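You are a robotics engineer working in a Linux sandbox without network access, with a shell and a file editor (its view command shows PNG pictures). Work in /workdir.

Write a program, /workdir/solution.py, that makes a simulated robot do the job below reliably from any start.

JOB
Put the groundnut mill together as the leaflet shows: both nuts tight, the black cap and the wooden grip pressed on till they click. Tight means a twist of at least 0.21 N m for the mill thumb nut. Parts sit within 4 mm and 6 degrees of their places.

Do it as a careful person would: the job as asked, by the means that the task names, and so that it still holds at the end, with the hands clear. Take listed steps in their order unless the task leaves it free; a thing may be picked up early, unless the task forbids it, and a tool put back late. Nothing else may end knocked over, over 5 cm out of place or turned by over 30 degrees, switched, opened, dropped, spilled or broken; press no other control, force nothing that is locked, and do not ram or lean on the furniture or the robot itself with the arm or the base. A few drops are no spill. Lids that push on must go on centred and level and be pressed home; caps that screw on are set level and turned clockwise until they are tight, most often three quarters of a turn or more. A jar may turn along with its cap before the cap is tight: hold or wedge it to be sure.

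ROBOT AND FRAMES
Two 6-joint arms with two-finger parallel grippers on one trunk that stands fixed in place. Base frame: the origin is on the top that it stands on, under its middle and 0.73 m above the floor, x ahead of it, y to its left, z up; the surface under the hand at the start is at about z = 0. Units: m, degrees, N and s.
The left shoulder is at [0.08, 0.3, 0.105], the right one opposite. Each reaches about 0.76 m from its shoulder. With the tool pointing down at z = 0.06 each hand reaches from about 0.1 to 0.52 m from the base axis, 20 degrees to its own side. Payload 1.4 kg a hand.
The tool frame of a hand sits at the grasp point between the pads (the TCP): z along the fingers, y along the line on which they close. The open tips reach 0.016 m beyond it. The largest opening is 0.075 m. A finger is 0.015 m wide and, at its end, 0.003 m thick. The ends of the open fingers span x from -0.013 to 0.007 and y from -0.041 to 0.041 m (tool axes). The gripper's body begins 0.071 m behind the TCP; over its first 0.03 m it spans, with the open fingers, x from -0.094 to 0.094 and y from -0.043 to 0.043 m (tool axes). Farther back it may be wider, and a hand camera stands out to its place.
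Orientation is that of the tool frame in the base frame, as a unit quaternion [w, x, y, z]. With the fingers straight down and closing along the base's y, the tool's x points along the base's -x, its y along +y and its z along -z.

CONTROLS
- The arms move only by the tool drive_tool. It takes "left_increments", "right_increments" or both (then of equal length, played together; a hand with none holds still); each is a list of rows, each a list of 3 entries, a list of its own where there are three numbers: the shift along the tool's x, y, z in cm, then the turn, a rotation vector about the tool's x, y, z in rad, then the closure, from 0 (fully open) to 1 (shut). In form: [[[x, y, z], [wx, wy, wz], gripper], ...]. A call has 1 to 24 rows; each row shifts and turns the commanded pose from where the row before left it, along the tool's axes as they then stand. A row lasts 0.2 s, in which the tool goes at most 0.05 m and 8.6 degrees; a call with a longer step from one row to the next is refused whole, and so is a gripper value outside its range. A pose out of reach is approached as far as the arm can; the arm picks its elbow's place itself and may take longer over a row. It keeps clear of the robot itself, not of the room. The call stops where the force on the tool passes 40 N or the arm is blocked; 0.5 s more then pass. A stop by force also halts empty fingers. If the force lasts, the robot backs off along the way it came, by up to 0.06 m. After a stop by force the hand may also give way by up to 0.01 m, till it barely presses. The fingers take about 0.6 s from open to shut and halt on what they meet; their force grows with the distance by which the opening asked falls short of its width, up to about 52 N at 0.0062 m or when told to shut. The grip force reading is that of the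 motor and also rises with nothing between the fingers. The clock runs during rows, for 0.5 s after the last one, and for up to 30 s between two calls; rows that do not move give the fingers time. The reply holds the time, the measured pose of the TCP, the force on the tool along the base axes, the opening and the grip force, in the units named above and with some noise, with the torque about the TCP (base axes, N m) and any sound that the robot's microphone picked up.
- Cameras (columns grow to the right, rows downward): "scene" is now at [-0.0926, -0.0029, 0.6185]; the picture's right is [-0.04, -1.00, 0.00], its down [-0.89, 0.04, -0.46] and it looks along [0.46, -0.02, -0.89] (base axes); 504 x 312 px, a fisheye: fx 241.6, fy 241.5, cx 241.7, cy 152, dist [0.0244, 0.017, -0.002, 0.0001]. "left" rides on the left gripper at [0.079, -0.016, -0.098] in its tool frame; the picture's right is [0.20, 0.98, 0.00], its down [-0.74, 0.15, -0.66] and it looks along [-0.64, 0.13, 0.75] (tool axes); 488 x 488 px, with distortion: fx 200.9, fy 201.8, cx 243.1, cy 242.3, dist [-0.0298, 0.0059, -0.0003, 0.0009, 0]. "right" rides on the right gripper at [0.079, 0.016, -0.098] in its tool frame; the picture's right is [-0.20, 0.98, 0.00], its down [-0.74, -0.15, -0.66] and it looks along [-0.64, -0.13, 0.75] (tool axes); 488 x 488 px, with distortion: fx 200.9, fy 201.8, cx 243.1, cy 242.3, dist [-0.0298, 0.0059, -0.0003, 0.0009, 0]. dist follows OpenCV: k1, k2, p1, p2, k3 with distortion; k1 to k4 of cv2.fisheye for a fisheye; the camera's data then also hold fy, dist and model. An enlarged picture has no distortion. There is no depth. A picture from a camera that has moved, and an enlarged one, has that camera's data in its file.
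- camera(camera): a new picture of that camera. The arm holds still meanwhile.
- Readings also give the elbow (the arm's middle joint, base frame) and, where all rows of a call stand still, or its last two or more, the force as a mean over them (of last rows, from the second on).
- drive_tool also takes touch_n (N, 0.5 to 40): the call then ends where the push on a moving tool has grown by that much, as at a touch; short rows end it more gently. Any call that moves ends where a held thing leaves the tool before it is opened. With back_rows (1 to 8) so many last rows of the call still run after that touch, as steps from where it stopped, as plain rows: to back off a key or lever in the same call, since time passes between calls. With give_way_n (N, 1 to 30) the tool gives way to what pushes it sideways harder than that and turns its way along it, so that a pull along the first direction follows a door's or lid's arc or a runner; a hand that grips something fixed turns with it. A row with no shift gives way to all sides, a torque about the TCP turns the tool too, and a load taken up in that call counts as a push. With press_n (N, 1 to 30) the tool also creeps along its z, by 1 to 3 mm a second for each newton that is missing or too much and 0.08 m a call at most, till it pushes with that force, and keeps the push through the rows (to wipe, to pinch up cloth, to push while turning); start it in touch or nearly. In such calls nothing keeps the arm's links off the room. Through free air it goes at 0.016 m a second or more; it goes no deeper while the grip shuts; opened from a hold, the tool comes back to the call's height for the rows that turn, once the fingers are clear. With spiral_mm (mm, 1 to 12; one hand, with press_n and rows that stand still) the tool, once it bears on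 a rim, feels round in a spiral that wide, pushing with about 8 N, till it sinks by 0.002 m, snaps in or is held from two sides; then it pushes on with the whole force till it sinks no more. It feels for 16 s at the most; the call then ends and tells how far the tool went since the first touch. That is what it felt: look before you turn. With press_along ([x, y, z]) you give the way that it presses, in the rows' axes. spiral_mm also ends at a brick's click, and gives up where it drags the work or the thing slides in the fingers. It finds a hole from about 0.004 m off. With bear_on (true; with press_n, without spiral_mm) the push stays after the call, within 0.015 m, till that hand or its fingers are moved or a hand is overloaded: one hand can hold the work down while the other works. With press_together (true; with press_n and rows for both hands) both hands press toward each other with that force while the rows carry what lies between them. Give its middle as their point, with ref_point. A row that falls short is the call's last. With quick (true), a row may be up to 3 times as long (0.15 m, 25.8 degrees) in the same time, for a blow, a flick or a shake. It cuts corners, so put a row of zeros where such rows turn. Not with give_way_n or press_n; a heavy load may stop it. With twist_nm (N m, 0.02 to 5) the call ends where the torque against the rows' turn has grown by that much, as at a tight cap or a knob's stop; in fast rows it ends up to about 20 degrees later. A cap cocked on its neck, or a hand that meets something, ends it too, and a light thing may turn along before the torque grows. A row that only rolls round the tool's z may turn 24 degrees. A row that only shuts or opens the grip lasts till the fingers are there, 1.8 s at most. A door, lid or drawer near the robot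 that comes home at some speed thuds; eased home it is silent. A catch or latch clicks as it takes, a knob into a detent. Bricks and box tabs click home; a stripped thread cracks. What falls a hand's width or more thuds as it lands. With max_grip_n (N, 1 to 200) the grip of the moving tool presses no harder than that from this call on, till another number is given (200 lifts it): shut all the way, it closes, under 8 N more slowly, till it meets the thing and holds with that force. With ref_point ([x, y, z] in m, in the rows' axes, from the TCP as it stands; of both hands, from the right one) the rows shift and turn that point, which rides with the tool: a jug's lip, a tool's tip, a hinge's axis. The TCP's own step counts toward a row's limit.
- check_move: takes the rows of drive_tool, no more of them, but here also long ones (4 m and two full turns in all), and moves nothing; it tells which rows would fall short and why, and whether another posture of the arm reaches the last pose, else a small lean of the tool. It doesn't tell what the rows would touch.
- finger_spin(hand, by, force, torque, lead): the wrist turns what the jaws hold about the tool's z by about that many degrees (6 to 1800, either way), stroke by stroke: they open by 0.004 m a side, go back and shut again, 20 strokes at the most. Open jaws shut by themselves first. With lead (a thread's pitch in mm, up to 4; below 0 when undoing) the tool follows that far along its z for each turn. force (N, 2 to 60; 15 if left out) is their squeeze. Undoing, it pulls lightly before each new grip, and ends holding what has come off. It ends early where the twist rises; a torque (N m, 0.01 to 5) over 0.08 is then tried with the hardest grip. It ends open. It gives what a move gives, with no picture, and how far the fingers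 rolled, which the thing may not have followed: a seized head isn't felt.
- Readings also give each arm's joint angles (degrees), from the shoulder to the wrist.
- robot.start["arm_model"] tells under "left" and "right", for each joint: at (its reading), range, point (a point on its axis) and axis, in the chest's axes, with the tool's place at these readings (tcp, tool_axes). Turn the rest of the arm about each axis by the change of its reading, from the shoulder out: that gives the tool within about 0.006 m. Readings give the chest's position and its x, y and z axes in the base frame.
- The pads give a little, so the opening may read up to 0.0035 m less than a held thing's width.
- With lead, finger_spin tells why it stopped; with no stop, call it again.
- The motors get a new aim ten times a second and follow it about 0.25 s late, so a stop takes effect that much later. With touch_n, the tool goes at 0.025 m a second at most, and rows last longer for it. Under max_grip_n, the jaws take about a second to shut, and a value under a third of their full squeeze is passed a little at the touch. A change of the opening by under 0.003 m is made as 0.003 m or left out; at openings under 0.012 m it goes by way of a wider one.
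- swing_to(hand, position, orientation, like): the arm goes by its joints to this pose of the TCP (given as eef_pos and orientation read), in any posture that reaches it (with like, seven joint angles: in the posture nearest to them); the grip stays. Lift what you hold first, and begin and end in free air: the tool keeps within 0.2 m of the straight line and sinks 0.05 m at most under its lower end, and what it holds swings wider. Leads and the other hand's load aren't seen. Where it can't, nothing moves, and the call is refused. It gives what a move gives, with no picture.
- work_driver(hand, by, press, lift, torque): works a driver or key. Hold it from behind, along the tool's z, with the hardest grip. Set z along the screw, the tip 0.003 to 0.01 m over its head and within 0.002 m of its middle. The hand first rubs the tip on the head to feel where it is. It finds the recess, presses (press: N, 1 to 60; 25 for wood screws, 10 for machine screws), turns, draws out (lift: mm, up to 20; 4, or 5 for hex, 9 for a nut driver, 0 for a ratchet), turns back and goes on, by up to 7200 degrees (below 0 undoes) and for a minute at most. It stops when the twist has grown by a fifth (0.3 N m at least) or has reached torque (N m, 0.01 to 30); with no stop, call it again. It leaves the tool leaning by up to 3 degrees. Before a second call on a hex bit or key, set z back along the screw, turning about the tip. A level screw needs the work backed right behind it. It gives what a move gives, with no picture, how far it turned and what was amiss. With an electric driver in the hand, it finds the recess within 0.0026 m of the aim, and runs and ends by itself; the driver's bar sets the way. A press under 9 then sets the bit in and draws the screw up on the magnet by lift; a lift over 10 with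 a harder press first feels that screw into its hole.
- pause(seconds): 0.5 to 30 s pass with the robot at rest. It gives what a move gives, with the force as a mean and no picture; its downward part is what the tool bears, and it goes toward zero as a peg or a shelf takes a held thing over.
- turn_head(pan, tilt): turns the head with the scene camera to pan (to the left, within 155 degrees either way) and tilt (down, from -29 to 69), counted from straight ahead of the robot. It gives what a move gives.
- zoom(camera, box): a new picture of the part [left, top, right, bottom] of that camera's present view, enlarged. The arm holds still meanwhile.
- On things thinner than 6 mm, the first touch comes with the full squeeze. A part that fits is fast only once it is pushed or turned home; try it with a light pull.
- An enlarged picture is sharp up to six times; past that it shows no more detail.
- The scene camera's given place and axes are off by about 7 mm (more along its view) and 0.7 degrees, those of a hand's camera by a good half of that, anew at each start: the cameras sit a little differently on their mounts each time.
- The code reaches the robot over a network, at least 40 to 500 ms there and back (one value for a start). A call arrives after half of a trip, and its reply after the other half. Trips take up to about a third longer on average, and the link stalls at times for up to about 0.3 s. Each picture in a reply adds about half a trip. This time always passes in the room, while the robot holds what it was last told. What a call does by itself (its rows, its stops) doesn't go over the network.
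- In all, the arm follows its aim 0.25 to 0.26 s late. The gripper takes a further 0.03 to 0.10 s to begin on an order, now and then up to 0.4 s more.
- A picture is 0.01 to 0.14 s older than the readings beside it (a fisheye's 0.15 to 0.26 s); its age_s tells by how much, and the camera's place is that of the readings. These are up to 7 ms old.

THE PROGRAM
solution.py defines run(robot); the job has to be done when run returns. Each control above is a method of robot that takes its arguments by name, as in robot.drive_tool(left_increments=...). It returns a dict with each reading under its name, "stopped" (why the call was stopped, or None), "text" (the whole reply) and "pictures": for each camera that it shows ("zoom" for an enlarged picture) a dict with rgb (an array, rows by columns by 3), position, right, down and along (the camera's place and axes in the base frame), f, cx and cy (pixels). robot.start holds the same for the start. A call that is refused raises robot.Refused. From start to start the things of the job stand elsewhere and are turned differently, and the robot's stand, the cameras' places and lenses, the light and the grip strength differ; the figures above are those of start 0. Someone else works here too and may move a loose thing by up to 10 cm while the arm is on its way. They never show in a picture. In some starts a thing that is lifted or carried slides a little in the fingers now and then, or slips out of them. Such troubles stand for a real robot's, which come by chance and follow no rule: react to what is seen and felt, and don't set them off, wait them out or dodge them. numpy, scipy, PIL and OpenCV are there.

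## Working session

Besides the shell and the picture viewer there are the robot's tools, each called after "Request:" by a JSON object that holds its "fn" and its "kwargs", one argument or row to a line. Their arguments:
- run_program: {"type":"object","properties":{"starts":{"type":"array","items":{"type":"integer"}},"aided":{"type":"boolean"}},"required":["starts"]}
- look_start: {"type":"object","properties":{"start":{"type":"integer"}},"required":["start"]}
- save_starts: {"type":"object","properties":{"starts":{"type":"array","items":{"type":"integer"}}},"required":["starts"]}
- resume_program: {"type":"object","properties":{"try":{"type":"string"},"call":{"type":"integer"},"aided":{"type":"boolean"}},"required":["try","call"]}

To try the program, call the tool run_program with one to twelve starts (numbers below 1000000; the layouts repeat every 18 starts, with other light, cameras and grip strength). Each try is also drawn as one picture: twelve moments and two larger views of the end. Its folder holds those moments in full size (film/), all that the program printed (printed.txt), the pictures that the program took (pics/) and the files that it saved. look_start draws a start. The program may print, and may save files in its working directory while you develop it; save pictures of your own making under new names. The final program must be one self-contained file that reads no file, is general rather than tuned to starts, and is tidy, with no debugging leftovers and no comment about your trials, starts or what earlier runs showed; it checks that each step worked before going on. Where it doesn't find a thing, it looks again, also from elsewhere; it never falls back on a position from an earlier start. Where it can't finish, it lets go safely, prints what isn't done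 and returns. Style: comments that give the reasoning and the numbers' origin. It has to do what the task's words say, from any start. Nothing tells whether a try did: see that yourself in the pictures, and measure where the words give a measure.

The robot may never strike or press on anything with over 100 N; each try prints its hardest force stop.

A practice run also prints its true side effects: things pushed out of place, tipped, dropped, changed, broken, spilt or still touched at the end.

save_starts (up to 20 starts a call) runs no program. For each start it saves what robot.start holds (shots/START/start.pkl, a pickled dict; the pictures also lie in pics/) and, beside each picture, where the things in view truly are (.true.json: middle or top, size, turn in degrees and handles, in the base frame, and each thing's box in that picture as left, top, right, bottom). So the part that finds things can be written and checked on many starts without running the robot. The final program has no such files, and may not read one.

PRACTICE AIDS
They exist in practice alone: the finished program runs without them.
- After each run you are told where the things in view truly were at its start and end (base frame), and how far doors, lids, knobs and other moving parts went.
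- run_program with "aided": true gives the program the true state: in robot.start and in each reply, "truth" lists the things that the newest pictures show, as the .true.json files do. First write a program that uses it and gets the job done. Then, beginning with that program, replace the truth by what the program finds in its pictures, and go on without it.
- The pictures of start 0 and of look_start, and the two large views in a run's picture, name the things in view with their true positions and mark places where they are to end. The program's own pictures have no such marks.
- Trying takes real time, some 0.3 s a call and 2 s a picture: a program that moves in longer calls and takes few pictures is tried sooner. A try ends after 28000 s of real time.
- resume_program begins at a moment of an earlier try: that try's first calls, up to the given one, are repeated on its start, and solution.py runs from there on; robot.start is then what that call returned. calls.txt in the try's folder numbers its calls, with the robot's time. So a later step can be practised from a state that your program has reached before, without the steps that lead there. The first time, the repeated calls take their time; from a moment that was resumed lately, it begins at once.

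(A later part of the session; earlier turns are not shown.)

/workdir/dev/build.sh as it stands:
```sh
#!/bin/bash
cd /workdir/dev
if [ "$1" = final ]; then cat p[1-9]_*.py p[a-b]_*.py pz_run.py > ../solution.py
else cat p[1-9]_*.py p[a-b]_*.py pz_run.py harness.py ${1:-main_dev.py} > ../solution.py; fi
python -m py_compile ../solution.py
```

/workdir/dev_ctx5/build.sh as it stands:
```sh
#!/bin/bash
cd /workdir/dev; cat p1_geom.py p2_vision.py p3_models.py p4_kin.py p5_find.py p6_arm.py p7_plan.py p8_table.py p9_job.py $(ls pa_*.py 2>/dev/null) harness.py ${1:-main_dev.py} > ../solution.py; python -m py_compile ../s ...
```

```bash
cd /workdir/dev; ./build.sh; wc -l ../solution.py; sed -n 285,385p p8_table.py; cat lg
```

```text
2825 ../solution.py
        is toppled, above all where something else has stood from the first."""
        doubt = 0.25 * sum(part.is_like(other) for other in self.lost)
        if part.toppled:
            doubt += 0.1 if self.fixtures.query(part.middle)[0] > 0.008 else 0.6
        return doubt

    def map_clutter(self, view, colours):
        """Whatever is neither table nor a known thing is taken to be as big as it could
        be: a column on each spot, as high as the picture stays covered above it."""
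        links = [([Lathe([(0, -70), (70, -35), (70, 35), (0, 70)])], pose(centre)) for arm in self.arms
                 for centre in np.vstack([arm_balls(arm.linkage, arm.q)[:5], arm.linkage.base])]
        plates = [([box(-55, 55, -125, 125, 0, 20)], pose(arm.linkage.base * [1, 1, 0])) for arm in self.arms]
        known = silhouette(view, self.scene() + links + plates, 5) | colours.blank
        spots = grid(BENCH[0] - [0, 0.1], BENCH[1] + 0.08, 0.008)
        on_table = view.pick(colours.table & ~colours.blank, view.project(spots), False)
        # The table ends at the first wide gap in its green; the rail beyond it mirrors some, too.
        rows, counts = np.unique(spots[on_table & (spots[:, 0] > 0.2) & (spots[:, 1] > 0), 1], return_counts=True)
        rows = rows[counts > 4]
        self.left_edge = float(rows[np.argmax(np.r_[np.diff(rows), 1] > 0.04)])
        strange = cv2.morphologyEx((~colours.table & ~known).astype(np.uint8), cv2.MORPH_OPEN, np.ones((3, 3))) > 0
        spots = spots[spots[:, 1] < self.left_edge - 0.012]
        # Well behind the stand there are only the leaflets, which lean back by 25 degrees or so.
        lean = np.where(spots[:, 0] > self.stand[0, 3] + 0.16, np.tan(18 * DEG), 0)
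        columns = spots[:, None] + np.arange(0, 0.28, 0.008)[:, None] * (UP + lean[:, None, None] * [1, 0, 0])
        pixels = view.project(columns)
        covered = view.pick(strange, pixels, False)
        standing = np.cumprod(covered | ~view.inside(pixels) | view.pick(known, pixels, True), 1) > 0
        standing &= np.cumsum(covered[:, ::-1] | ~view.inside(pixels)[:, ::-1], 1)[:, ::-1] > 0
        self.clutter = columns[standing & covered[:, :1]]

    # ---- moving

    def load_points(self, arm):
        return self.hold.point(skin_of(self.hold.part.kind.solids, 0.012)) if self.hold and self.hold.arm is arm else None

    def travel(self, arm, goal, gap=None):
        """Takes the arm through free air to a tool pose or to joint angles. Empty
        fingers get the given `gap`: if it is narrower before, and else afterwards."""
        goal = arm.joints(goal) if np.ndim(goal) == 2 else goal
        if arm.linkage.slack(goal) < 0:
            raise Trouble(f"a pose is out of the {arm.side} arm's reach")
        if is_tucked(arm):
            self.sweep(arm, tucking(arm)[::-1])
        load, nodes = self.load_points(arm), [arm.q, goal]
        gap = arm.gap if gap is None or load is not None else gap
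        if self.stand is not None:
            nodes = self.space(arm).route(arm, goal, min(arm.opening, gap or WIDEST), load)
        self.sweep(arm, nodes, min(gap, arm.gap))
        arm.set_gap(gap)

    def sweep(self, arm, nodes, gap=None):
        """Takes the joints from node to node, easing in and out of each leg."""
        path = []
        for a, b in zip(nodes, nodes[1:]):
            step = inverse(arm.tools(a)) @ arm.tools(b)
            count = int(max(length(step[:3, 3]) / 0.028, np.abs(b - a).max() / (5 * DEG))) + 3
            path += [a + (b - a) * (1 - np.cos(np.pi * (n + 1) / count)) / 2 for n in range(count)]
        stopped = arm.follow(path, gap)
        if stopped:
            raise Trouble(f"the {arm.side} arm was stopped on its way: {stopped}")
        arm.aim = arm.q + np.clip(arm.aim - arm.q, -arm.SAG, arm.SAG)

    def park(self, arm, tucked=False):
        if not is_parked(arm):
            self.travel(arm, PARK)
        if tucked and not is_tucked(arm):
            self.sweep(arm, tucking(arm))

    def vantage(self, arm, room):
        """Goes to a place, `room` clear of things, from which the hand's camera sees the whole mill."""
        heading = np.arctan2(*(self.stand[:2, 3] - arm.linkage.base[:2])[::-1])
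        back = np.array([np.cos(heading), np.sin(heading), 0])
        views = np.array([pose(self.stand[:3, 3] - d * back + z * UP, hand_axes(heading, t * DEG))
                          for d in (0.07, 0.11, 0.15, 0.2, 0.25, 0.31) for z, t in ((0.26, 32), (0.22, 25), (0.17, 18))])
        q = arm.joints(views)
        gap = max(arm.gap, 0.04)  # it looks between the fingers, too
        free = np.minimum(self.space(arm).clearance(arm, np.nan_to_num(q), gap, self.load_points(arm)), room)
        self.travel(arm, views[np.argmax(np.where(arm.linkage.slack(q) > 4 * DEG, free, -1))], gap)

    def bring_out(self, arm, part=None):
        """Only one arm is out at a time. Its first move is to get its bearings."""
        self.park(self.other(arm), part and at_foot(self.other(arm), part))
        if arm.at_mill is None:
            self.vantage(arm, 0.04)
            self.get_bearings(arm)
        arm.is_at(*arm.at_mill)

    def centre_frame(self):
        """The head camera's given place is some 10 mm off, and so is all that it has seen. What both
        arms find when they get their bearings is that error; it matters close to the robot itself."""
        for arm in self.arms:
            with contextlib.suppress(Trouble):
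                self.bring_out(arm)
        sighted = [arm for arm in self.arms if arm.at_mill]
        by = pose(-sum(arm.drift / len(sighted) for arm in sighted) * np.array([1, 1, 0]))
        self.stand, self.head.eye, self.clutter = by @ self.stand, by @ self.head.eye, carry(by, self.clutter)
        self.fixtures, self.left_edge = cKDTree(self.clutter), self.left_edge + by[1, 3]
        for part in self.loose:
            part.T = by @ part.T
        for arm in sighted:
            arm.sightings = [(q, by @ T, errors) for q, T, errors in arm.sightings]
#!/bin/bash
# lg RUN [from] [to] [grep -v pattern]
d=$(ls -d /workdir/runs/$1* | head -1)
awk -F'[][]' -v a=${2:-0} -v b=${3:-99999} '$2+0>=a && $2+0<=b' $d/log.txt | grep -Ev "${4:-  drive|get_bearings|see_hold|travel|   sag}" | sed 's/  */ /g' | cut -c1-${W:-170}
```

Request:
{"fn": "run_program", "kwargs": {
  "starts": [108,117],
  "aided": true
}}

```text
start 108: the program ran to its end; ended at 1552 s after 755 calls; force stops 0; side effects: none; picture: runs/053_start108/film.png
truly, at the start (base frame, m): paste bowl middle [0.405, 0.283, 0.017], turned -98.0 degrees; mill spindle middle [0.418, -0.19, 0.1], turned -92.0 degrees; lower burr middle [0.153, -0.037, 0.008], turned 146.0 degrees; upper burr middle [0.243, -0.178, 0.011], turned -37.0 degrees; feed worm middle [0.384, -0.265, 0.017], turned 147.0 degrees; mill hopper middle [0.219, 0.271, 0.026], turned -176.0 degrees; bridge bar middle [0.127, 0.089, 0.007], turned 143.0 degrees; spacer collar middle [0.243, -0.285, 0.015], turned 36.0 degrees; mill crank middle [0.477, 0.083, 0.021], turned 99.0 degrees; mill thumb nut middle [0.346, -0.145, 0.01], turned -18.0 degrees; mill thumb nut middle [0.45, -0.318, 0.01], turned 32.0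 degrees; spindle cap middle [0.256, -0.098, 0.01], turned -14.0 degrees; crank grip middle [0.603, -0.266, 0.014], turned -25.0 degrees; little burner cap middle [0.425, -0.385, 0.008], turned -90.0 degrees; spindle holder middle [0.418, -0.19, 0.023], turned -92.0 degrees; burner crown middle [0.425, -0.48, 0.011], turned -90.0 degrees
truly, at the end (base frame, m): paste bowl middle [0.356, 0.02, 0.047], turned -128.0 degrees; lower burr middle [0.355, 0.02, 0.07], turned 166.0 degrees; upper burr middle [0.355, 0.02, 0.088], turned -8.0 degrees; feed worm middle [0.354, 0.02, 0.115], turned 118.0 degrees; mill hopper middle [0.354, 0.02, 0.12], turned 90.0 degrees; bridge bar middle [0.355, 0.021, 0.153], turned 90.0 degrees; spacer collar middle [0.355, 0.02, 0.175], turned 114.0 degrees; mill crank middle [0.355, -0.026, 0.209], turned -89.0 degrees; mill thumb nut middle [0.355, 0.092, 0.169], turned -36.0 degrees; mill thumb nut middle [0.355, -0.052, 0.169], turned 50.0 degrees; spindle cap middle [0.355, 0.019, 0.216], turned 87.0 degrees; crank grip middle [0.356, -0.074, 0.23], turned 161.0 degrees
The mill is together.

start 117: the program ran to its end; ended at 1755 s after 748 calls; force stops 0; side effects: none; picture: runs/053_start117/film.png
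truly, at the start (base frame, m): paste bowl middle [0.428, 0.279, 0.017], turned 67.0 degrees; mill spindle middle [0.382, -0.245, 0.1], turned -123.0 degrees; lower burr middle [0.115, -0.143, 0.008], turned 173.0 degrees; upper burr middle [0.394, -0.134, 0.011], turned -115.0 degrees; feed worm middle [0.186, 0.127, 0.017], turned 166.0 degrees; mill hopper middle [0.259, 0.27, 0.026], turned 91.0 degrees; bridge bar middle [0.152, -0.003, 0.007], turned 99.0 degrees; spacer collar middle [0.265, -0.117, 0.015], turned -1.0 degrees; mill crank middle [0.402, 0.168, 0.021], turned -9.0 degrees; mill thumb nut middle [0.475, 0.051, 0.01], turned 77.0 degrees; mill thumb nut middle [0.26, -0.29, 0.01], turned -61.0 degrees; spindle cap middle [0.491, -0.287, 0.01], turned -21.0 degrees; crank grip middle [0.284, -0.181, 0.014], turned -168.0 degrees; spindle holder middle [0.382, -0.245, 0.023], turned -123.0 degrees; little burner cap middle [0.425, -0.385, 0.008], turned -90.0 degrees; burner crown middle [0.425, -0.48, 0.011], turned -90.0 degrees
truly, at the end (base frame, m): paste bowl middle [0.354, 0.021, 0.047], turned 48.0 degrees; lower burr middle [0.355, 0.02, 0.07], turned -149.0 degrees; upper burr middle [0.355, 0.02, 0.088], turned -117.0 degrees; feed worm middle [0.355, 0.021, 0.115], turned 149.0 degrees; mill hopper middle [0.355, 0.019, 0.12], turned 90.0 degrees; bridge bar middle [0.355, 0.021, 0.153], turned 90.0 degrees; spacer collar middle [0.355, 0.02, 0.175], turned 3.0 degrees; mill crank middle [0.354, -0.026, 0.209], turned -91.0 degrees; mill thumb nut middle [0.355, 0.092, 0.169], turned 80.0 degrees; mill thumb nut middle [0.355, -0.052, 0.169], turned 45.0 degrees; spindle cap middle [0.355, 0.019, 0.216], turned -59.0 degrees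; crank grip middle [0.353, -0.074, 0.229], turned -147.0 degrees
181 the right arm was stopped on its way: stopped in row 8 (righ; 485 the collar is not where it was; The mill is together.
```

```bash
cd /workdir; ls runs/052_start108 runs/052_start108/pics | head -30; ls runs/052_start108/pics | wc -l; grep -n "" runs/052_start108/calls.txt | sed -n '230,300p' | cut -c1-200; cat /tmp/mm.py
```

```text
runs/052_start108:
calls.txt
film
film.png
pics
printed.txt
solution.py

runs/052_start108/pics:
000_left.json
000_left.png
000_right.json
000_right.png
000_scene.json
000_scene.png
004_zoom.json
004_zoom.png
008_zoom.json
008_zoom.png
010_scene.json
010_scene.png
011_zoom.json
011_zoom.png
012_zoom.json
012_zoom.png
013_zoom.json
013_zoom.png
014_zoom.json
014_zoom.png
015_zoom.json
522
230:230 404.3 s zoom
231:231 404.7 s zoom
232:232 405.1 s zoom
233:233 420.0 s drive_tool
234:234 422.2 s drive_tool
235:235 423.5 s drive_tool
236:236 423.7 s zoom
237:237 431.4 s drive_tool
238:238 433.5 s drive_tool
239:239 439.0 s drive_tool
240:240 440.2 s drive_tool
241:241 441.1 s drive_tool
242:242 441.3 s zoom
243:243 447.1 s drive_tool
244:244 448.3 s drive_tool
245:245 453.9 s drive_tool
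246:246 456.6 s drive_tool
247:247 456.9 s zoom
248:248 460.5 s drive_tool
249:249 460.7 s zoom
250:250 468.4 s drive_tool
251:251 468.6 s zoom
252:252 475.5 s drive_tool
253:253 476.6 s drive_tool
254:254 482.2 s drive_tool
255:255 483.6 s drive_tool
256:256 483.8 s zoom
257:257 489.7 s drive_tool
258:258 491.0 s drive_tool
259:259 496.6 s drive_tool
260:260 498.1 s drive_tool
261:261 498.4 s zoom
262:262 504.2 s drive_tool
263:263 505.7 s drive_tool
264:264 511.4 s drive_tool
265:265 512.9 s drive_tool
266:266 513.2 s zoom
267:267 519.0 s drive_tool
268:268 520.5 s drive_tool
269:269 526.1 s drive_tool
270:270 527.0 s drive_tool
271:271 527.2 s zoom
272:272 531.8 s drive_tool
273:273 532.0 s zoom
274:274 538.4 s drive_tool
275:275 538.6 s zoom
276:276 544.1 s drive_tool
277:277 544.3 s zoom
278:278 551.2 s drive_tool
279:279 552.5 s drive_tool
280:280 552.7 s zoom
281:281 553.0 s zoom
282:282 553.4 s zoom
283:283 553.8 s zoom
284:284 554.1 s zoom
285:285 554.4 s zoom
286:286 569.0 s drive_tool
287:287 572.2 s drive_tool
288:288 572.5 s zoom
289:289 579.0 s drive_tool
290:290 581.9 s drive_tool
291:291 587.6 s drive_tool
292:292 588.7 s drive_tool
293:293 588.9 s zoom
294:294 594.8 s drive_tool
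295:295 595.9 s drive_tool
296:296 601.5 s drive_tool
297:297 603.3 s drive_tool
298:298 603.5 s zoom
299:299 611.3 s drive_tool
300:300 613.0 s drive_tool
import sys,glob,cv2
sys.path.insert(0,'/workdir/dev'); from mont import mont
d=sys.argv[1]; a,b=int(sys.argv[2]),int(sys.argv[3]); step=int(sys.argv[4]) if len(sys.argv)>4 else 1
fs=[f for f in sorted(glob.glob(f'/workdir/runs/{d}/pics/*.png'),key=lambda f:int(f.split('/')[-1].split('_')[0])) if a<=int(f.split('/')[-1].split('_')[0])<=b][::step]
mont([cv2.imread(f)[...,::-1] for f in fs],int(sys.argv[5]) if len(sys.argv)>5 else 4,int(sys.argv[6]) if len(sys.argv)>6 else 330,'/tmp/m.png',[f.split('/')[-1][:-4] for f in fs]); print(len(fs))
```

View /workdir/runs/052_start108/film.png

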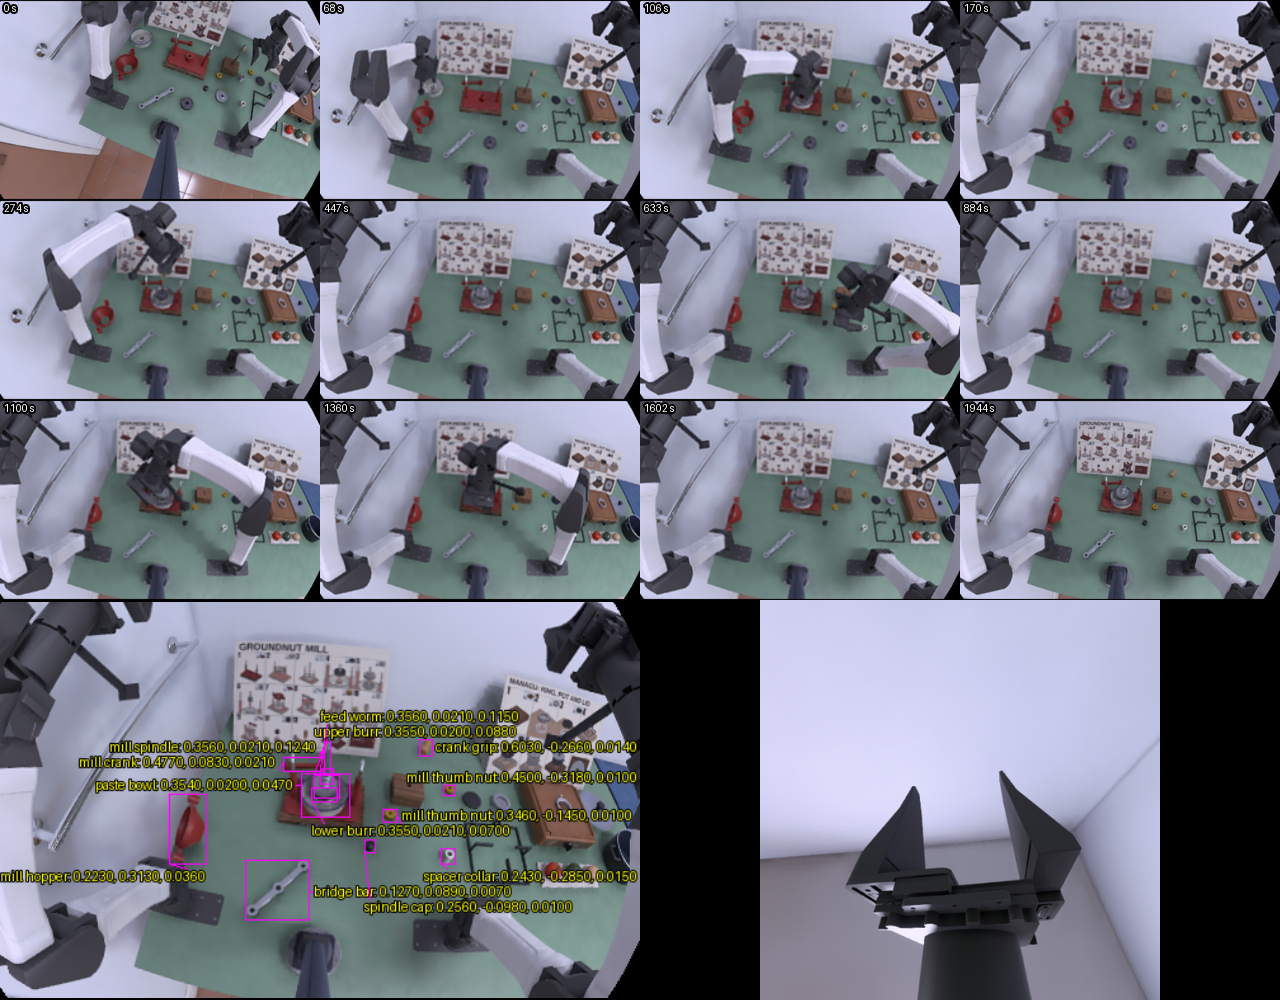

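```bash
cd /workdir/dev; cat plan17.py plan_top.py; cat p4_kin.py; nproc; grep -n "def hand_axes" -A10 p1_geom.py; grep -n "def spins" -A8 p1_geom.py; cat off.py
```

```text
# offline: survey + plan every layout with teleporting arms
exec(open('/workdir/dev/off.py').read())
import json, glob, time, multiprocessing as mp
cv2.setNumThreads(1)
ALL=[0,1,2,3,4,6,7,8,9,10,11,12,13,14,15,16,17]
class Fake:
    def __init__(s,n): s.start=pickle.load(open(f'/workdir/shots/{n}/start.pkl','rb'))
def make(n):
    L=pickle.load(open(glob.glob(f'/workdir/runs/00[89]_start{n}/log.pkl')[0],'rb'))
    J=Assembler(Fake(n))
    J.head=View(L['wide']); J.head_view=lambda p=None: View(stitched(L['tiles']),J.head.eye)
    for a in J.arms: a.q=PARK.copy()
    J.survey()
    if os.environ.get('SEED'):
        rng=np.random.default_rng([n,int(os.environ['SEED'])])
        tr=json.load(open(f'/workdir/shots/{n}/pics/000_scene.true.json'))['things']
        ds=[np.array(t['centre'][:2])-p.middle[:2] for t in tr for p in J.loose if NAMES.get(p.name)==t['name'] and p.name!='nut']
        by=pose(np.r_[np.median(ds,0)+rng.normal(0,0.003,2),0])
        J.stand,J.head.eye,J.clutter=by@J.stand,by@J.head.eye,carry(by,J.clutter); J.left_edge+=by[1,3]; J.fixtures=cKDTree(J.clutter)
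        for p in J.loose: p.T=by@p.T
        for a in J.arms: a.offsets=rng.normal(0,[.3,.3,.3,2,2,3])*DEG; a.drift=rng.normal(0,0.003,3)
    return J
f = lambda T: 'h%.0f t%.0f' % (np.arctan2(-T[0, 1], T[1, 1]) / DEG, np.arccos(-T[2, 2]) / DEG)
def go(J,arm,goal,gap):
    if is_tucked(arm): arm.q=PARK.copy()
    goal=arm.joints(goal) if np.ndim(goal)==2 else goal
    nodes=J.space(arm).route(arm,goal,gap,J.load_points(arm)); arm.q=goal; return len(nodes)
def do(J,part,m,out):
    t=time.time(); arm=m.arm; other=J.arms[arm is J.arms[0]]; legs=[]
    try:
        if not is_parked(other): legs.append(go(J,other,PARK,WIDEST))
        if at_foot(other,part): other.q=tucking(other)[-1]; legs.append(' TUCK')
        part.T=m.source; way=approach(part.name,m.grasp,part.T)
        legs.append(go(J,arm,shifted(part.T@m.grasp.start,1.3*way),m.grasp.gap))
        J.hold=Hold(arm,part,m.grasp,inverse(m.grasp.tool)); arm.q=arm.joints(shifted(part.T@m.grasp.start,0.058*UP))
        if m.seat:
            legs.append(go(J,arm,J.hold.tool_for(m.at(m.seat.top+15*MM,m.twist)),m.grasp.width))
        else:
            legs.append(go(J,arm,J.hold.tool_for(shifted(m.target,0.035*UP)),m.grasp.width))
    except Trouble as e: legs.append('!! '+str(e))
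    if m.seat:
        part.T=m.at(m.seat.height); J.loose.remove(part); J.fitted.append(part); arm.q=arm.joints(m.at(m.seat.top+12*MM,m.twist)@m.grasp.tool)
    else:
        part.T=settled(part.name,m.target); part.reach=1.0; part.staged+=1; arm.q=arm.joints(shifted(m.target@m.grasp.tool,approach(part.name,m.grasp,m.target)))
    J.hold=None
    if m.merit<0.35 or not m.seat or part.name in('grip','crank') or any(isinstance(l,str) for l in legs): out.append(f"{part.name[:7]}:{arm.side[0]}{'' if m.seat else '>'}{' '+f(m.target@m.grasp.tool) if m.seat and part.name in('grip',) else ''}{' skew%.0f'%(length(turn_of(inverse(m.grasp.start)@m.grasp.tool))/DEG) if np.abs(m.grasp.start-m.grasp.tool).max()>1e-6 else ''} {m.merit:.2f}"+''.join(l for l in legs if isinstance(l,str))+(' (%.0fs)'%(time.time()-t) if time.time()-t>5 else ''))
def job(n):
    out=[]; t0=time.process_time()
    try:
        J=make(n); out.append('missing %s'%[k for k in KINDS if k!='plate' and J.missing(k)>0])
        for step in range(13):
            J.daring=0.0; tries=0
            if step==2 and J.missing('grip'): J.loose.append(Part('grip',pickle.load(open('/workdir/runs/029_start0/state_12.pkl','rb'))['loose'][-1][1])); print(J.loose[-1].middle)
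            for part,m in iter(J.early_move,None): out.append('EARLY'); do(J,part,m,out)
            while len(J.fitted)==step:
                part=J.named(SEATS[step].name)[0]
                try: m=J.choose_move(part,step)
                except Trouble:
                    out.append('DARING'); tries+=1
                    if tries>2: raise
                    continue
                do(J,part,m,out)
            if step==CAP:
                while abs(J.astray)>2.5*DEG:
                    a,tools=J.best_fork(32,8); out+=['fork %s %.0f'%(a.side[0],J.astray/DEG)]*bool(abs(J.astray)>0.15)
                    hub=J.fitted[CRANK].T[:3,3]; J.fitted[CRANK].T=turned_about(J.fitted[CRANK].T,swing(*((T[:3,3]-hub)*[1,1,0] for T in tools[[0,-1]])),hub)
            if step==9: J.fitted[1].T=upright(J.fitted[1].T[:3,3],np.random.default_rng(n).uniform(0,1.05))
            if SEATS[step].name=='nut':
                a,tools=J.widest_swivel(J.fitted[step]); out+=[f'swivel {a.side[0]} {len(tools)*7}']*(len(tools)<10)
        J.fitted[CRANK].T=J.stand@DROOPING; a,c=J.best_clamp()
        J.fitted[CRANK].T=turned_about(J.fitted[CRANK].T,0.1*UP,J.stand[:3,3]); b,tools=J.best_fork(57,28.4)
        o=J.arms[a is J.arms[0]]
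        go(J,o,PARK,WIDEST); go(J,a,J.stand @ DROOPING @ c @ pose((0, 0, -0.06)),WIDEST)
    except Exception as e: out.append('FAIL '+str(e))
    _print(n,'cpu %.0f'%(time.process_time()-t0),' | '.join(out),flush=True)
if __name__=='__main__':
    mp.Pool(2).map(job,[int(a) for a in sys.argv[1:]] or ALL,1)
exec(open('/workdir/dev/plan17.py').read().split("def job(n)")[0])
CASES=[('spindle',1),('worm',1),('hopper',1),('nut',1),('nut',2),('nut',3),('collar',1),('cap',1),('cap',2),('upper burr',2)]
def job(n):
    J0=make(n); rng=np.random.default_rng(n); res=[]
    for name,r in CASES:
        J=copy.copy(J0); J.loose=[copy.copy(p) for p in J0.loose]; J.fitted=[]; J.arms=[copy.copy(a) for a in J0.arms]
        step=[s.name for s in SEATS].index(name)
        for seat in SEATS[:step]:
            p=J.named(seat.name)[0]; J.loose.remove(p); p.T=J.stand@seat.place; J.fitted.append(p)
        part=J.named(name)[0]; things=cKDTree(np.vstack([carry(J.stand,STAND_SKIN),J.clutter]+[carry(p.T,p.kind.skin) for p in J.loose if p is not part]))
        for _ in range(500):
            T=upright([*(part.middle[:2]+rng.normal(0,0.05,2)),0],rng.uniform(0,6.3))@shifted(rests_of(name)[r],-carry(rests_of(name)[r],part.kind.middle)*[1,1,0])
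            P=carry(T,part.kind.skin)
            if things.query(P)[0].min()>0.012 and P[:,0].min()>0.13 and P[:,1].max()<J.left_edge and P[:,1].min()>-0.3: break
        part.T=T; out=[]; t0=time.process_time(); k=0
        try:
            while len(J.fitted)==step and k<5:
                m=J.choose_move(part,step); do(J,part,m,out); k+=1
            s='%d'%k+('!' if any('!!' in o for o in out) else '')
        except Trouble as e: s='FAIL%d@%s'%(k,np.round(part.middle[:2]*100).astype(int))
        res.append('%s%d:%s(%.0fs)'%(name[:4],r,s,time.process_time()-t0))
    _print(n,' '.join(res),flush=True)
mp.Pool(2).map(job,[int(a) for a in sys.argv[1:]] or ALL,1)


# ----------------------------------------------------------------------------
# The arm's geometry.
# ----------------------------------------------------------------------------
def spins(axis, angles):
    """Rotation matrices about one coordinate axis, for an array of angles."""
    R = np.zeros(np.shape(angles) + (3, 3))
    i, j = (axis + 1) % 3, (axis + 2) % 3
    R[..., axis, axis] = 1
    R[..., i, i] = R[..., j, j] = np.cos(angles)
    R[..., j, i], R[..., i, j] = np.sin(angles), -np.sin(angles)
    return R


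MOVING = [0, 1, 3, 4, 5, 6]  # of the seven joints in the readings, the third is fixed
LEVEL_HAND = np.array([[0, 0, 1], [0, 1, 0], [-1, 0, 0]], float)  # fingers along x, camera below


def hand_axes(heading, tilt, roll=0.0):
    """Tool axes with the fingers `tilt` from straight down, towards `heading`."""
    return turn(UP * heading) @ spins(1, np.pi / 2 - tilt) @ spins(0, roll) @ LEVEL_HAND


class Linkage:
    """Closed-form kinematics for arrays of poses. The six joints are: azimuth,
    upper arm's elevation, elbow bend, wrist bend, wrist yaw and roll."""

    def __init__(self, model, chest):
        point, axis = np.array(model["point"]) + chest, unit(model["axis"])
        self.base, shoulder, elbow, wrist = point[0], point[1], point[3], point[4]
        ends = np.linalg.lstsq(np.c_[axis[5], -axis[6]], point[6] - point[5], rcond=None)[0]
        cross = point[6] + ends[1] * axis[6]  # where the yaw and roll axes meet
        tool = pose(np.array(model["tcp"]) + chest, np.array(model["tool_axes"]).T)
        self.shoulder = np.array([length((shoulder - self.base)[:2]), shoulder[2]])
        self.links = length(elbow - shoulder), length(wrist - elbow), length(cross - wrist)
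        self.offset = -carry(inverse(tool), cross)
        now = self.joints(tool)
        room = (np.array(model["range"]) - np.array(model["at"])[:, None])[MOVING] * DEG
        # Each joint's sense follows from its axis; these are the axes of mine.
        side = np.array([-np.sin(now[0]), np.cos(now[0]), 0])
        mine = [UP, -side, side, side, np.cross(unit(cross - wrist), side), tool[:3, 2]]
        sense = np.sign(np.sum(axis[MOVING] * mine, 1))
        self.low, self.high = np.sort(now[:, None] + sense[:, None] * room, 1).T

    def joints(self, T):
        """Joint angles for tool poses; NaN where the arm is too short."""
        R = T[..., :3, :3]
        w = T[..., :3, 3] - R @ self.offset - [*self.base[:2], 0]
        azimuth = np.arctan2(w[..., 1], w[..., 0])
        local = spins(2, -azimuth) @ R @ LEVEL_HAND.T
        yaw = np.arcsin(np.clip(local[..., 1, 0], -1, 1))
        pitch = np.arctan2(local[..., 2, 0], local[..., 0, 0])
        roll = np.arctan2(-local[..., 1, 2], local[..., 1, 1])
        upper, fore, short = self.links
        out = np.hypot(w[..., 0], w[..., 1]) - self.shoulder[0] - short * np.cos(pitch)
        up = w[..., 2] - self.shoulder[1] - short * np.sin(pitch)
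        with np.errstate(invalid="ignore"):
            bend = np.arccos((out ** 2 + up ** 2 - upper ** 2 - fore ** 2) / (2 * upper * fore))
        lift = np.arctan2(up, out) + np.arctan2(fore * np.sin(bend), upper + fore * np.cos(bend))
        return np.stack([azimuth, lift, bend, wrap(lift - bend - pitch), yaw, roll], -1)

    def skeleton(self, q):
        """Shoulder, elbow, wrist and wrist cross for joint angles."""
        slopes = np.cumsum(q[..., 1:4] * [1, -1, -1], -1)
        steps = np.stack([np.cos(slopes), np.sin(slopes)], -1) * np.array(self.links)[:, None]
        plane = self.shoulder + np.cumsum(np.concatenate([0 * steps[..., :1, :], steps], -2), -2)
        return np.stack([self.base[0] + plane[..., 0] * np.cos(q[..., :1]),
                         self.base[1] + plane[..., 0] * np.sin(q[..., :1]), plane[..., 1]], -1)

    def tool(self, q):
        q = np.asarray(q, float)
        T = np.zeros(q.shape[:-1] + (4, 4))
        T[..., :3, :3] = (spins(2, q[..., 0]) @ spins(1, q[..., 2] + q[..., 3] - q[..., 1])
                          @ spins(2, q[..., 4]) @ spins(0, q[..., 5]) @ LEVEL_HAND)
        T[..., :3, 3] = self.skeleton(q)[..., 3, :] + T[..., :3, :3] @ self.offset
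        T[..., 3, 3] = 1
        return T

    def slack(self, q):
        """How far the joints are from their nearest stop (negative: out of reach).
        A nearly straight elbow counts as a stop, as the arm is unsteady there; so does the
        fold of elbow and wrist at which check_move has the hand meet the upper arm."""
        room = np.minimum(np.minimum(q - self.low, self.high - q).min(-1), 160 * DEG - q[..., 2] - 0.42 * q[..., 3])
        return np.nan_to_num(np.minimum(room, (q[..., 2] - 14 * DEG) / 2), nan=-1.0)
2
import pickle,sys,os
os.environ['OMP_NUM_THREADS']='1'
os.chdir('/tmp')
src=open('/workdir/solution.py').read()
exec(src[:src.rindex('def run(robot)')])
sys.path.insert(0,'/workdir/dev'); from mont import mont
def log(*a): pass
fit=_fit; locate=_locate
```

```bash
cd /workdir/runs; for d in 04[4-9]_* 05*; do echo "$d: $(tr '\n' ';' < $d/printed.txt | sed 's/Mishap: //g; s/the //g; s/ out of fingers//g' | cut -c1-230)"; done
```

```text
044_start50: 041_start50/state_12.pkl DONE;
045_start34: 041_start34/state_4.pkl 277 no arm can bring bridge from where it lies; DONE;
046_start55: The mill is together.;
046_start56: The mill is together.;
046_start57: 600 crank is not where it was; 626 crank has slipped; The mill is together.;
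046_start58: 150 upper burr is not where it was; 529 fingers did not get to collar: it was out of reach; 530 no arm can bring collar from where it lies; 530 no arm can bring collar from where it lies; 535 fingers did not get to collar: it was 
046_start60: The mill is together.;
046_start61: 22 bowl is not where it was; 71 a pose is out of right arm's reach; 71 a pose is out of right arm's reach; 71 a pose is out of right arm's reach; 71 a pose is out of right arm's reach; 71 a pose is out of right arm's reach; 71 a p
046_start63: 179 worm has slipped; The mill is together.;
046_start67: 287 nut has slipped; The mill is together.;
046_start68: 108 lower burr is not where it was; 345 left arm was stopped on its way: stopped in row 10 (left; 456 nut is not where it was; 480 nut has slipped; 658 nut does not go on; The mill is together.;
046_start69: The mill is together.;
046_start70: 226 hopper is not where it was; The mill is together.;
046_start71: The mill is together.;
047_start58: 186 left hand would fall short: row 7, 8, 9, 10, 11, 12, 13, 14, 15, 16, 17, 18, 19, 20, 21, 22, 23 (row 7: arm would meet robot's body; short by 0.003 m and 0.0 degrees; no clear posture reaches last pose from here; it does with 
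048_start58: gap 75 z 60 off 0 slack 19 ['46', '46'] | gap 75 z 60 off 12 slack 15 ['56', '56'] | gap 75 z 30 off 0 slack 17 ['50', '50'] | gap 75 z 30 off 12 slack 15 ['60', '60'] | gap 75 z 20 off 0 slack 17 ['50', '50'] | gap 75 z 20 off 12
049_start3: a None r 99.9 z 101.6 | b None r 57.9 z 39.2 | n None r 55.9 z 34.5 | c None r 61.2 z 31.9 | d None r 58.6 z 82.1 | ;a None r 98.3 z 101.3 | b None r 57.6 z 40.2 | n None r 56.1 z 33.5 | c None r 61.4 z 30.9 | d None r 77.4 z 52.2
050_start58: 92 lower burr is not where it was; 165 worm is not where it was; 652 fingers closed to 0 mm on grip; 694 a move would leave arm's reach; The mill is together.;
050_start61: 186 worm has slipped; The mill is together.;
050_start72: 22 bowl is not where it was; The mill is together.;
050_start73: 757 right hand has caught on something; The mill is together.;
050_start74: 185 worm is not where it was; The mill is together.;
050_start75: 620 collar is not where it was; The mill is together.;
050_start78: The mill is together.;
050_start80: The mill is together.;
050_start82: 283 hopper is not where it was; 621 crank lies otherwise than it seemed; The mill is together.;
050_start83: The mill is together.;
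050_start84: The mill is together.;
050_start86: The mill is together.;
051_start103: 22 bowl is not where it was; The mill is together.;
051_start105: 321 hopper does not go on; 425 nut is not where it was; The mill is together.;
051_start106: The mill is together.;
051_start107: 771 left hand's camera does not make out stand; 815 grip is not where it was; The mill is together.;
051_start76: 164 worm is not where it was; 512 collar could not be lifted: it was out of reach; The mill is together.;
051_start79: The mill is together.;
051_start81: 220 hopper binds on its way down; The mill is together.;
051_start85: 14 stand does not show; 124 spindle binds on its way down; 131 left hand has caught on something; 144 left hand has caught on something; 328 left arm was stopped on its way: stopped in row 8 (left ; 371 fingertips do not find tabl
051_start87: 221 left hand has caught on something; 446 nut does not go on; The mill is together.;
051_start88: 190 worm is not where it was; The mill is together.;
051_start89: 22 bowl is not where it was; 679 left arm was stopped on its way: stopped in row 9 (left ; The mill is together.;
051_start99: The mill is together.;
052_start108: hopper has slipped;no arm can bring hopper from where it lies;no arm can bring hopper from where it lies;no arm can bring hopper from where it lies;no arm can bring hopper from where it lies;hopper does not show;hopper does not sh
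052_start109: nut has slipped;nut is not where it was;The mill is together.;
052_start110: collar is not where it was;The mill is together.;
052_start111: right hand has caught on something;The mill is together.;
052_start112: lower burr has slipped;collar could not be lifted: it was out of reach;grip lies other way round;The mill is together.;
052_start113: collar is not where it was;The mill is together.;
052_start114: hopper has slipped;nut is not where it was;right hand has caught on something;The mill is together.;
052_start115: The mill is together.;
052_start116: upper burr is not where it was;grip has slipped;grip lies other way round;The mill is together.;
052_start117: lower burr has slipped;hopper binds on its way down;bridge does not go on;bridge does not go on;right hand has caught on something;bridge does not go on;bridge has slipped;The mill is together.;
052_start118: The mill is together.;
052_start119: bowl is not where it was;left hand's camera does not make out stand;right hand has caught on something;The mill is together.;
053_start108: The mill is together.;
053_start117: 181 right arm was stopped on its way: stopped in row 8 (righ; 485 collar is not where it was; The mill is together.;
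```

```bash
cd /workdir/dev; for x in "046_start57 618 630" "046_start63 170 182" "046_start67 280 290" "046_start68 472 483" "050_start61 178 189"; do echo "== $x"; W=150 ./lg $x "   sag|get_bearings|learn"; done 2>&1 | cut -c1-150 | head -120
```

```text
== 046_start57 618 630
[618] drive l 2 [549.9 115.3 37.6] F [ 0 0 -3] M [ 0. -0.05 0. ] o 37.2 g 0 
[619] drive l 2 [550.4 114.9 39.9] F [ 0 0 -4] M [ 0. -0.1 -0.07] o 37.2 g 0 
[620] sight crank sup 0.62 d [-0.09 -0.24 1.5 ] r [-0.25 -0.16 0.15]
[621] drive l 4 {'touch_n': 25} [545.4 116.5 22. ] F [-10 2 0] M [ 0. 0.04 -0.04] o 37.2 g 0 
[622] sight crank sup 0.64 d [ 0.25 0.76 -1.46] r [-0.09 -0.4 0.35]
[623] drive l 2 [548.3 115.9 16.7] F [7 0 5] M [ 0.06 0.19 -0.07] o 37.2 g 0 
[624] drive l 2 [548.5 116.5 16. ] F [-4 1 2] M [ 0.05 0.06 -0.04] o 37.2 g 1 
[625] drive l 1 [549.6 116.2 16.1] F [ 5 -2 4] M [ 0.02 0.09 -0.03] o 13.3 g 60 
[626] drive l 7 [547. 117.7 68.5] F [0 1 0] M [0.04 0.03 0.02] o 0.0 g 42 7 (left hand): the held thing left the tool 
[626] TROUBLE the crank has slipped out of the fingers 
[627] drive l 1 [547.2 117.7 68.7] F [-6 2 -3] M [-0.03 -0.02 0.01] o 12.0 g 0 
[628] drive l 24 [298.3 303. 531.8] F [ 0 -3 0] M [0.07 0.15 0.04] o 12.0 g 0 
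[629] drive l 1 [298.3 303. 531.9] F [ 0 -3 -1] M [0.02 0.09 0.04] o 12.0 g 0 
[629] travel left q [ 1. 130. 75. 40. -1. -1.] t 3.9
== 046_start63 170 182
[170] drive r 4 [192.4 125.2 60.9] F [ 0 -1 3] M [-0.12 0.03 0.05] o 42.6 g 0 
[171] sight worm sup 0.88 d [-0.99 0.29 -0.29] r [ 0.16 0.06 -0.01]
[172] drive r 5 {'touch_n': 25} [189.4 125.6 28.4] F [1 0 3] M [-0.08 -0.08 0.05] o 42.6 g 0 
[173] sight worm sup 0.86 d [-0.59 0.98 -0.08] r [ 0.12 0.03 -0.01]
[174] drive r 2 [189.3 126.2 25.5] F [-1 -5 1] M [-0.13 -0.07 0.03] o 42.6 g 0 
[175] drive r 2 [190.8 129. 26.1] F [-3 -6 0] M [-0.11 -0.03 0. ] o 42.6 g 0 
[176] drive r 2 [190.5 129.1 26.3] F [ 1 -3 0] M [-0.06 -0.01 -0.01] o 42.6 g 0 
[177] drive r 2 [191. 128.2 25.7] F [2 4 2] M [-0.07 -0.02 0.03] o 42.6 g 0 
[178] drive r 1 [190.8 128.3 25.5] F [-1 -2 0] M [-0.04 -0.05 -0.02] o 23.8 g 54 
[179] drive r 7 [190. 124.1 80.3] F [1 2 0] M [-0.03 0.02 0.01] o 0.0 g 32 7 (right hand): the held thing left the tool 
[179] TROUBLE the worm has slipped out of the fingers 
[180] drive r 1 [190. 124.1 80.2] F [ 0 0 -1] M [ 0.02 0.01 -0.02] o 12.0 g 0 
[181] drive r 24 [ 376.9 -200.1 444.6] F [-1 1 -4] M [ 0.03 0.12 -0.03] o 12.0 g 0 
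[182] drive r 9 [ 297.4 -300.9 533.5] F [ 0 -1 2] M [-0.02 0.13 -0.03] o 12.0 g 0 
[182] travel right q [ -1. 130. 75. 40. 1. -1.] t 5.6
== 046_start67 280 290
[280] drive l 4 {'touch_n': 25} [397.3 -60.4 29.9] F [0 1 3] M [ 0.09 0.03 -0.01] o 47.3 g 0 
[281] sight nut sup 0.48 d [ 0.08 0.52 -0.49] r [-0.03 0.1 -0.03]
[281] sight nut sup 0.38 d [-0.07 0.58 -0.4 ] r [-0.18 -0.21 -0.12]
[281] sight nut sup 0.36 d [ 0.23 0.48 -0.45] r [ 0.09 -0.11 -0.05]
[282] drive l 2 [396.5 -61.3 26.2] F [-2 2 1] M [ 0.08 0.05 -0.01] o 47.3 g 0 
[283] drive l 2 [395.8 -60.8 25.4] F [ 2 -1 2] M [ 0.06 0.07 -0.01] o 47.3 g 0 
[284] drive l 2 [395.7 -60.8 25.3] F [ 1 -1 2] M [ 0.09 0.02 -0.03] o 47.3 g 0 
[285] drive l 2 [396.1 -60.4 25.5] F [ 2 -3 0] M [ 0.06 0.07 -0.04] o 47.3 g 0 
[286] drive l 1 [396.5 -59.8 25.7] F [ 3 -5 1] M [ 0.11 0.05 -0.02] o 29.0 g 53 
[287] drive l 7 [393.5 -58.2 75. ] F [ 0 -1 -1] M [ 0. 0.02 -0.01] o 0.0 g 41 6 (left hand): the held thing left the tool 
[287] TROUBLE the nut has slipped out of the fingers 
[288] drive l 1 [394.4 -59.2 76.1] F [-4 4 -2] M [-0.02 0.01 -0.03] o 11.9 g 0 
[288] === TAKE nut left merit 0.98 at [179.15 -88.06 9.49] head -80 tilt 22 -> head -20 tilt 22 pt [ 0. 0. 13.] twist 0 skew 0 SEAT
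[289] drive l 12 [161.1 -99. 65.6] F [ 2 -7 1] M [0.07 0.01 0.02] o 11.9 g 0 
[290] drive l 1 [161.6 -99.4 65.7] F [-1 2 -3] M [0.03 0. 0.04] o 46.9 g 0 
[290] travel left q [-75. 72. 84. 53. -2. 5.] t 2.9
== 046_start68 472 483
[472] drive r 12 {'touch_n': 10} [467.1 116.6 12.5] F [-4 -3 1] M [ 0.05 -0.03 -0.02] o 47.7 g 0 9 (right hand): the force on the tool changed by as m
[473] drive r 2 {'touch_n': 25} [465.3 112.9 14.5] F [ 4 6 -2] M [ 0.11 -0.06 0.03] o 47.7 g 0 
[474] sight nut sup 0.57 d [ 1.11 0.48 -4.78] r [-0.04 -0.03 -0.01]
[475] drive r 2 [466.3 114.5 16.3] F [-4 -5 -1] M [ 0.09 -0.03 0.04] o 47.7 g 0 
[476] drive r 2 [466.5 113.7 15.1] F [0 1 2] M [ 0.01 -0.02 0.04] o 47.7 g 0 
[477] drive r 2 [466.5 113.3 11.6] F [-4 -4 1] M [ 0.02 -0.01 0.09] o 47.7 g 0 
[478] drive r 2 [466.4 113.7 11.8] F [-7 -7 1] M [ 0.04 -0.03 0.07] o 47.7 g 0 
[479] drive r 1 [467.5 114.2 12.4] F [-4 -4 1] M [ 0.03 -0.04 0.06] o 28.5 g 60 
[480] drive r 7 [467.7 113.9 61.5] F [0 1 0] M [-0.05 0.04 -0.01] o 0.0 g 46 6 (right hand): the held thing left the tool 
[480] TROUBLE the nut has slipped out of the fingers 
[481] drive r 1 [466.9 114.7 61.3] F [-2 -1 0] M [0. 0.05 0.03] o 11.8 g 0 
[482] drive r 24 [ 327.3 -289.8 523.7] F [0 1 1] M [ 0.05 -0.08 -0.04] o 11.8 g 0 
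[483] drive r 5 [ 297.7 -301.4 530.1] F [0 1 4] M [ 0. -0.02 -0.06] o 11.8 g 0 
[483] travel right q [ -1. 131. 76. 40. 1. 0.] t 3.9
== 050_start61 178 189
[178] sight worm sup 0.78 d [-0.17 0.05 0.21] r [-0.05 0.06 -0.01]
[179] drive l 5 {'touch_n': 25} [257.8 2.8 20.6] F [0 0 4] M [ 0.06 0.08 -0.03] o 42.2 g 0 
[180] sight worm sup 0.84 d [-0.05 0.02 -0.01] r [-0.01 0.02 -0.01]
[181] drive l 2 [258. 2. 19.] F [0 1 3] M [ 0.05 0.14 -0.01] o 42.2 g 0 
[182] drive l 2 [258. 2. 18.9] F [-1 1 4] M [ 0.04 0.08 -0.05] o 42.2 g 0 
[183] drive l 2 [258. 3.2 17.6] F [-4 5 1] M [0.01 0.06 0.02] o 42.2 g 0 
[184] drive l 2 [257.7 2.8 17.9] F [-1 2 -1] M [ 0.01 0.06 -0.02] o 42.2 g 0 
[185] drive l 1 [257.4 2.3 18.1] F [-1 2 0] M [-0.05 0.01 -0.03] o 23.7 g 54 
[186] drive l 7 [256.8 5.3 72.5] F [ 0 -1 0] M [ 0.03 -0.01 0.01] o 0.0 g 40 6 (left hand): the held thing left the tool 
[186] TROUBLE the worm has slipped out of the fingers 
[187] drive l 1 [257.5 4.7 73.2] F [-2 3 0] M [-0.01 0. 0.03] o 12.2 g 0 
[188] drive l 24 [297.6 301.7 533.6] F [ 1 -2 -2] M [0.05 0.06 0.02] o 12.2 g 0 
[189] drive l 1 [297.5 301.7 533.7] F [ 1 -1 -3] M [-0.01 0.04 -0.01] o 12.2 g 0 
[189] travel left q [ 0. 130. 75. 40. 0. -1.] t 4.6
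```

```bash
cd /workdir; python /tmp/mm.py 052_start108 140 170 1 4 330; grep -n "" runs/052_start108/calls.txt | sed -n '165,215p' | awk '{printf "%s %s %s; ", $1,$2,$4}'
```

```text
12
165:165 283.7 drive_tool; 166:166 283.9 zoom; 167:167 286.9 drive_tool; 168:168 289.8 drive_tool; 169:169 291.8 drive_tool; 170:170 292.0 zoom; 171:171 298.4 drive_tool; 172:172 304.0 drive_tool; 173:173 304.9 drive_tool; 174:174 306.4 drive_tool; 175:175 306.7 zoom; 176:176 308.7 drive_tool; 177:177 309.8 drive_tool; 178:178 310.0 zoom; 179:179 312.4 drive_tool; 180:180 312.6 zoom; 181:181 314.0 drive_tool; 182:182 315.1 drive_tool; 183:183 317.2 drive_tool; 184:184 317.5 zoom; 185:185 323.6 drive_tool; 186:186 324.9 drive_tool; 187:187 325.2 zoom; 188:188 327.0 drive_tool; 189:189 328.2 drive_tool; 190:190 328.4 zoom; 191:191 328.9 zoom; 192:192 331.1 drive_tool; 193:193 331.3 zoom; 194:194 331.8 zoom; 195:195 336.9 drive_tool; 196:196 337.1 zoom; 197:197 338.8 drive_tool; 198:198 341.7 drive_tool; 199:199 344.1 drive_tool; 200:200 344.4 zoom; 201:201 351.2 drive_tool; 202:202 351.4 zoom; 203:203 355.1 drive_tool; 204:204 355.4 zoom; 205:205 357.9 drive_tool; 206:206 358.1 zoom; 207:207 359.6 drive_tool; 208:208 360.7 drive_tool; 209:209 361.9 drive_tool; 210:210 363.0 drive_tool; 211:211 365.1 drive_tool; 212:212 366.3 drive_tool; 213:213 372.0 drive_tool; 214:214 375.2 drive_tool; 215:215 375.4 zoom; 
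```

```bash
cd /workdir; python /tmp/mm.py 052_start117 255 345 2 5 300
```

```text
16
```

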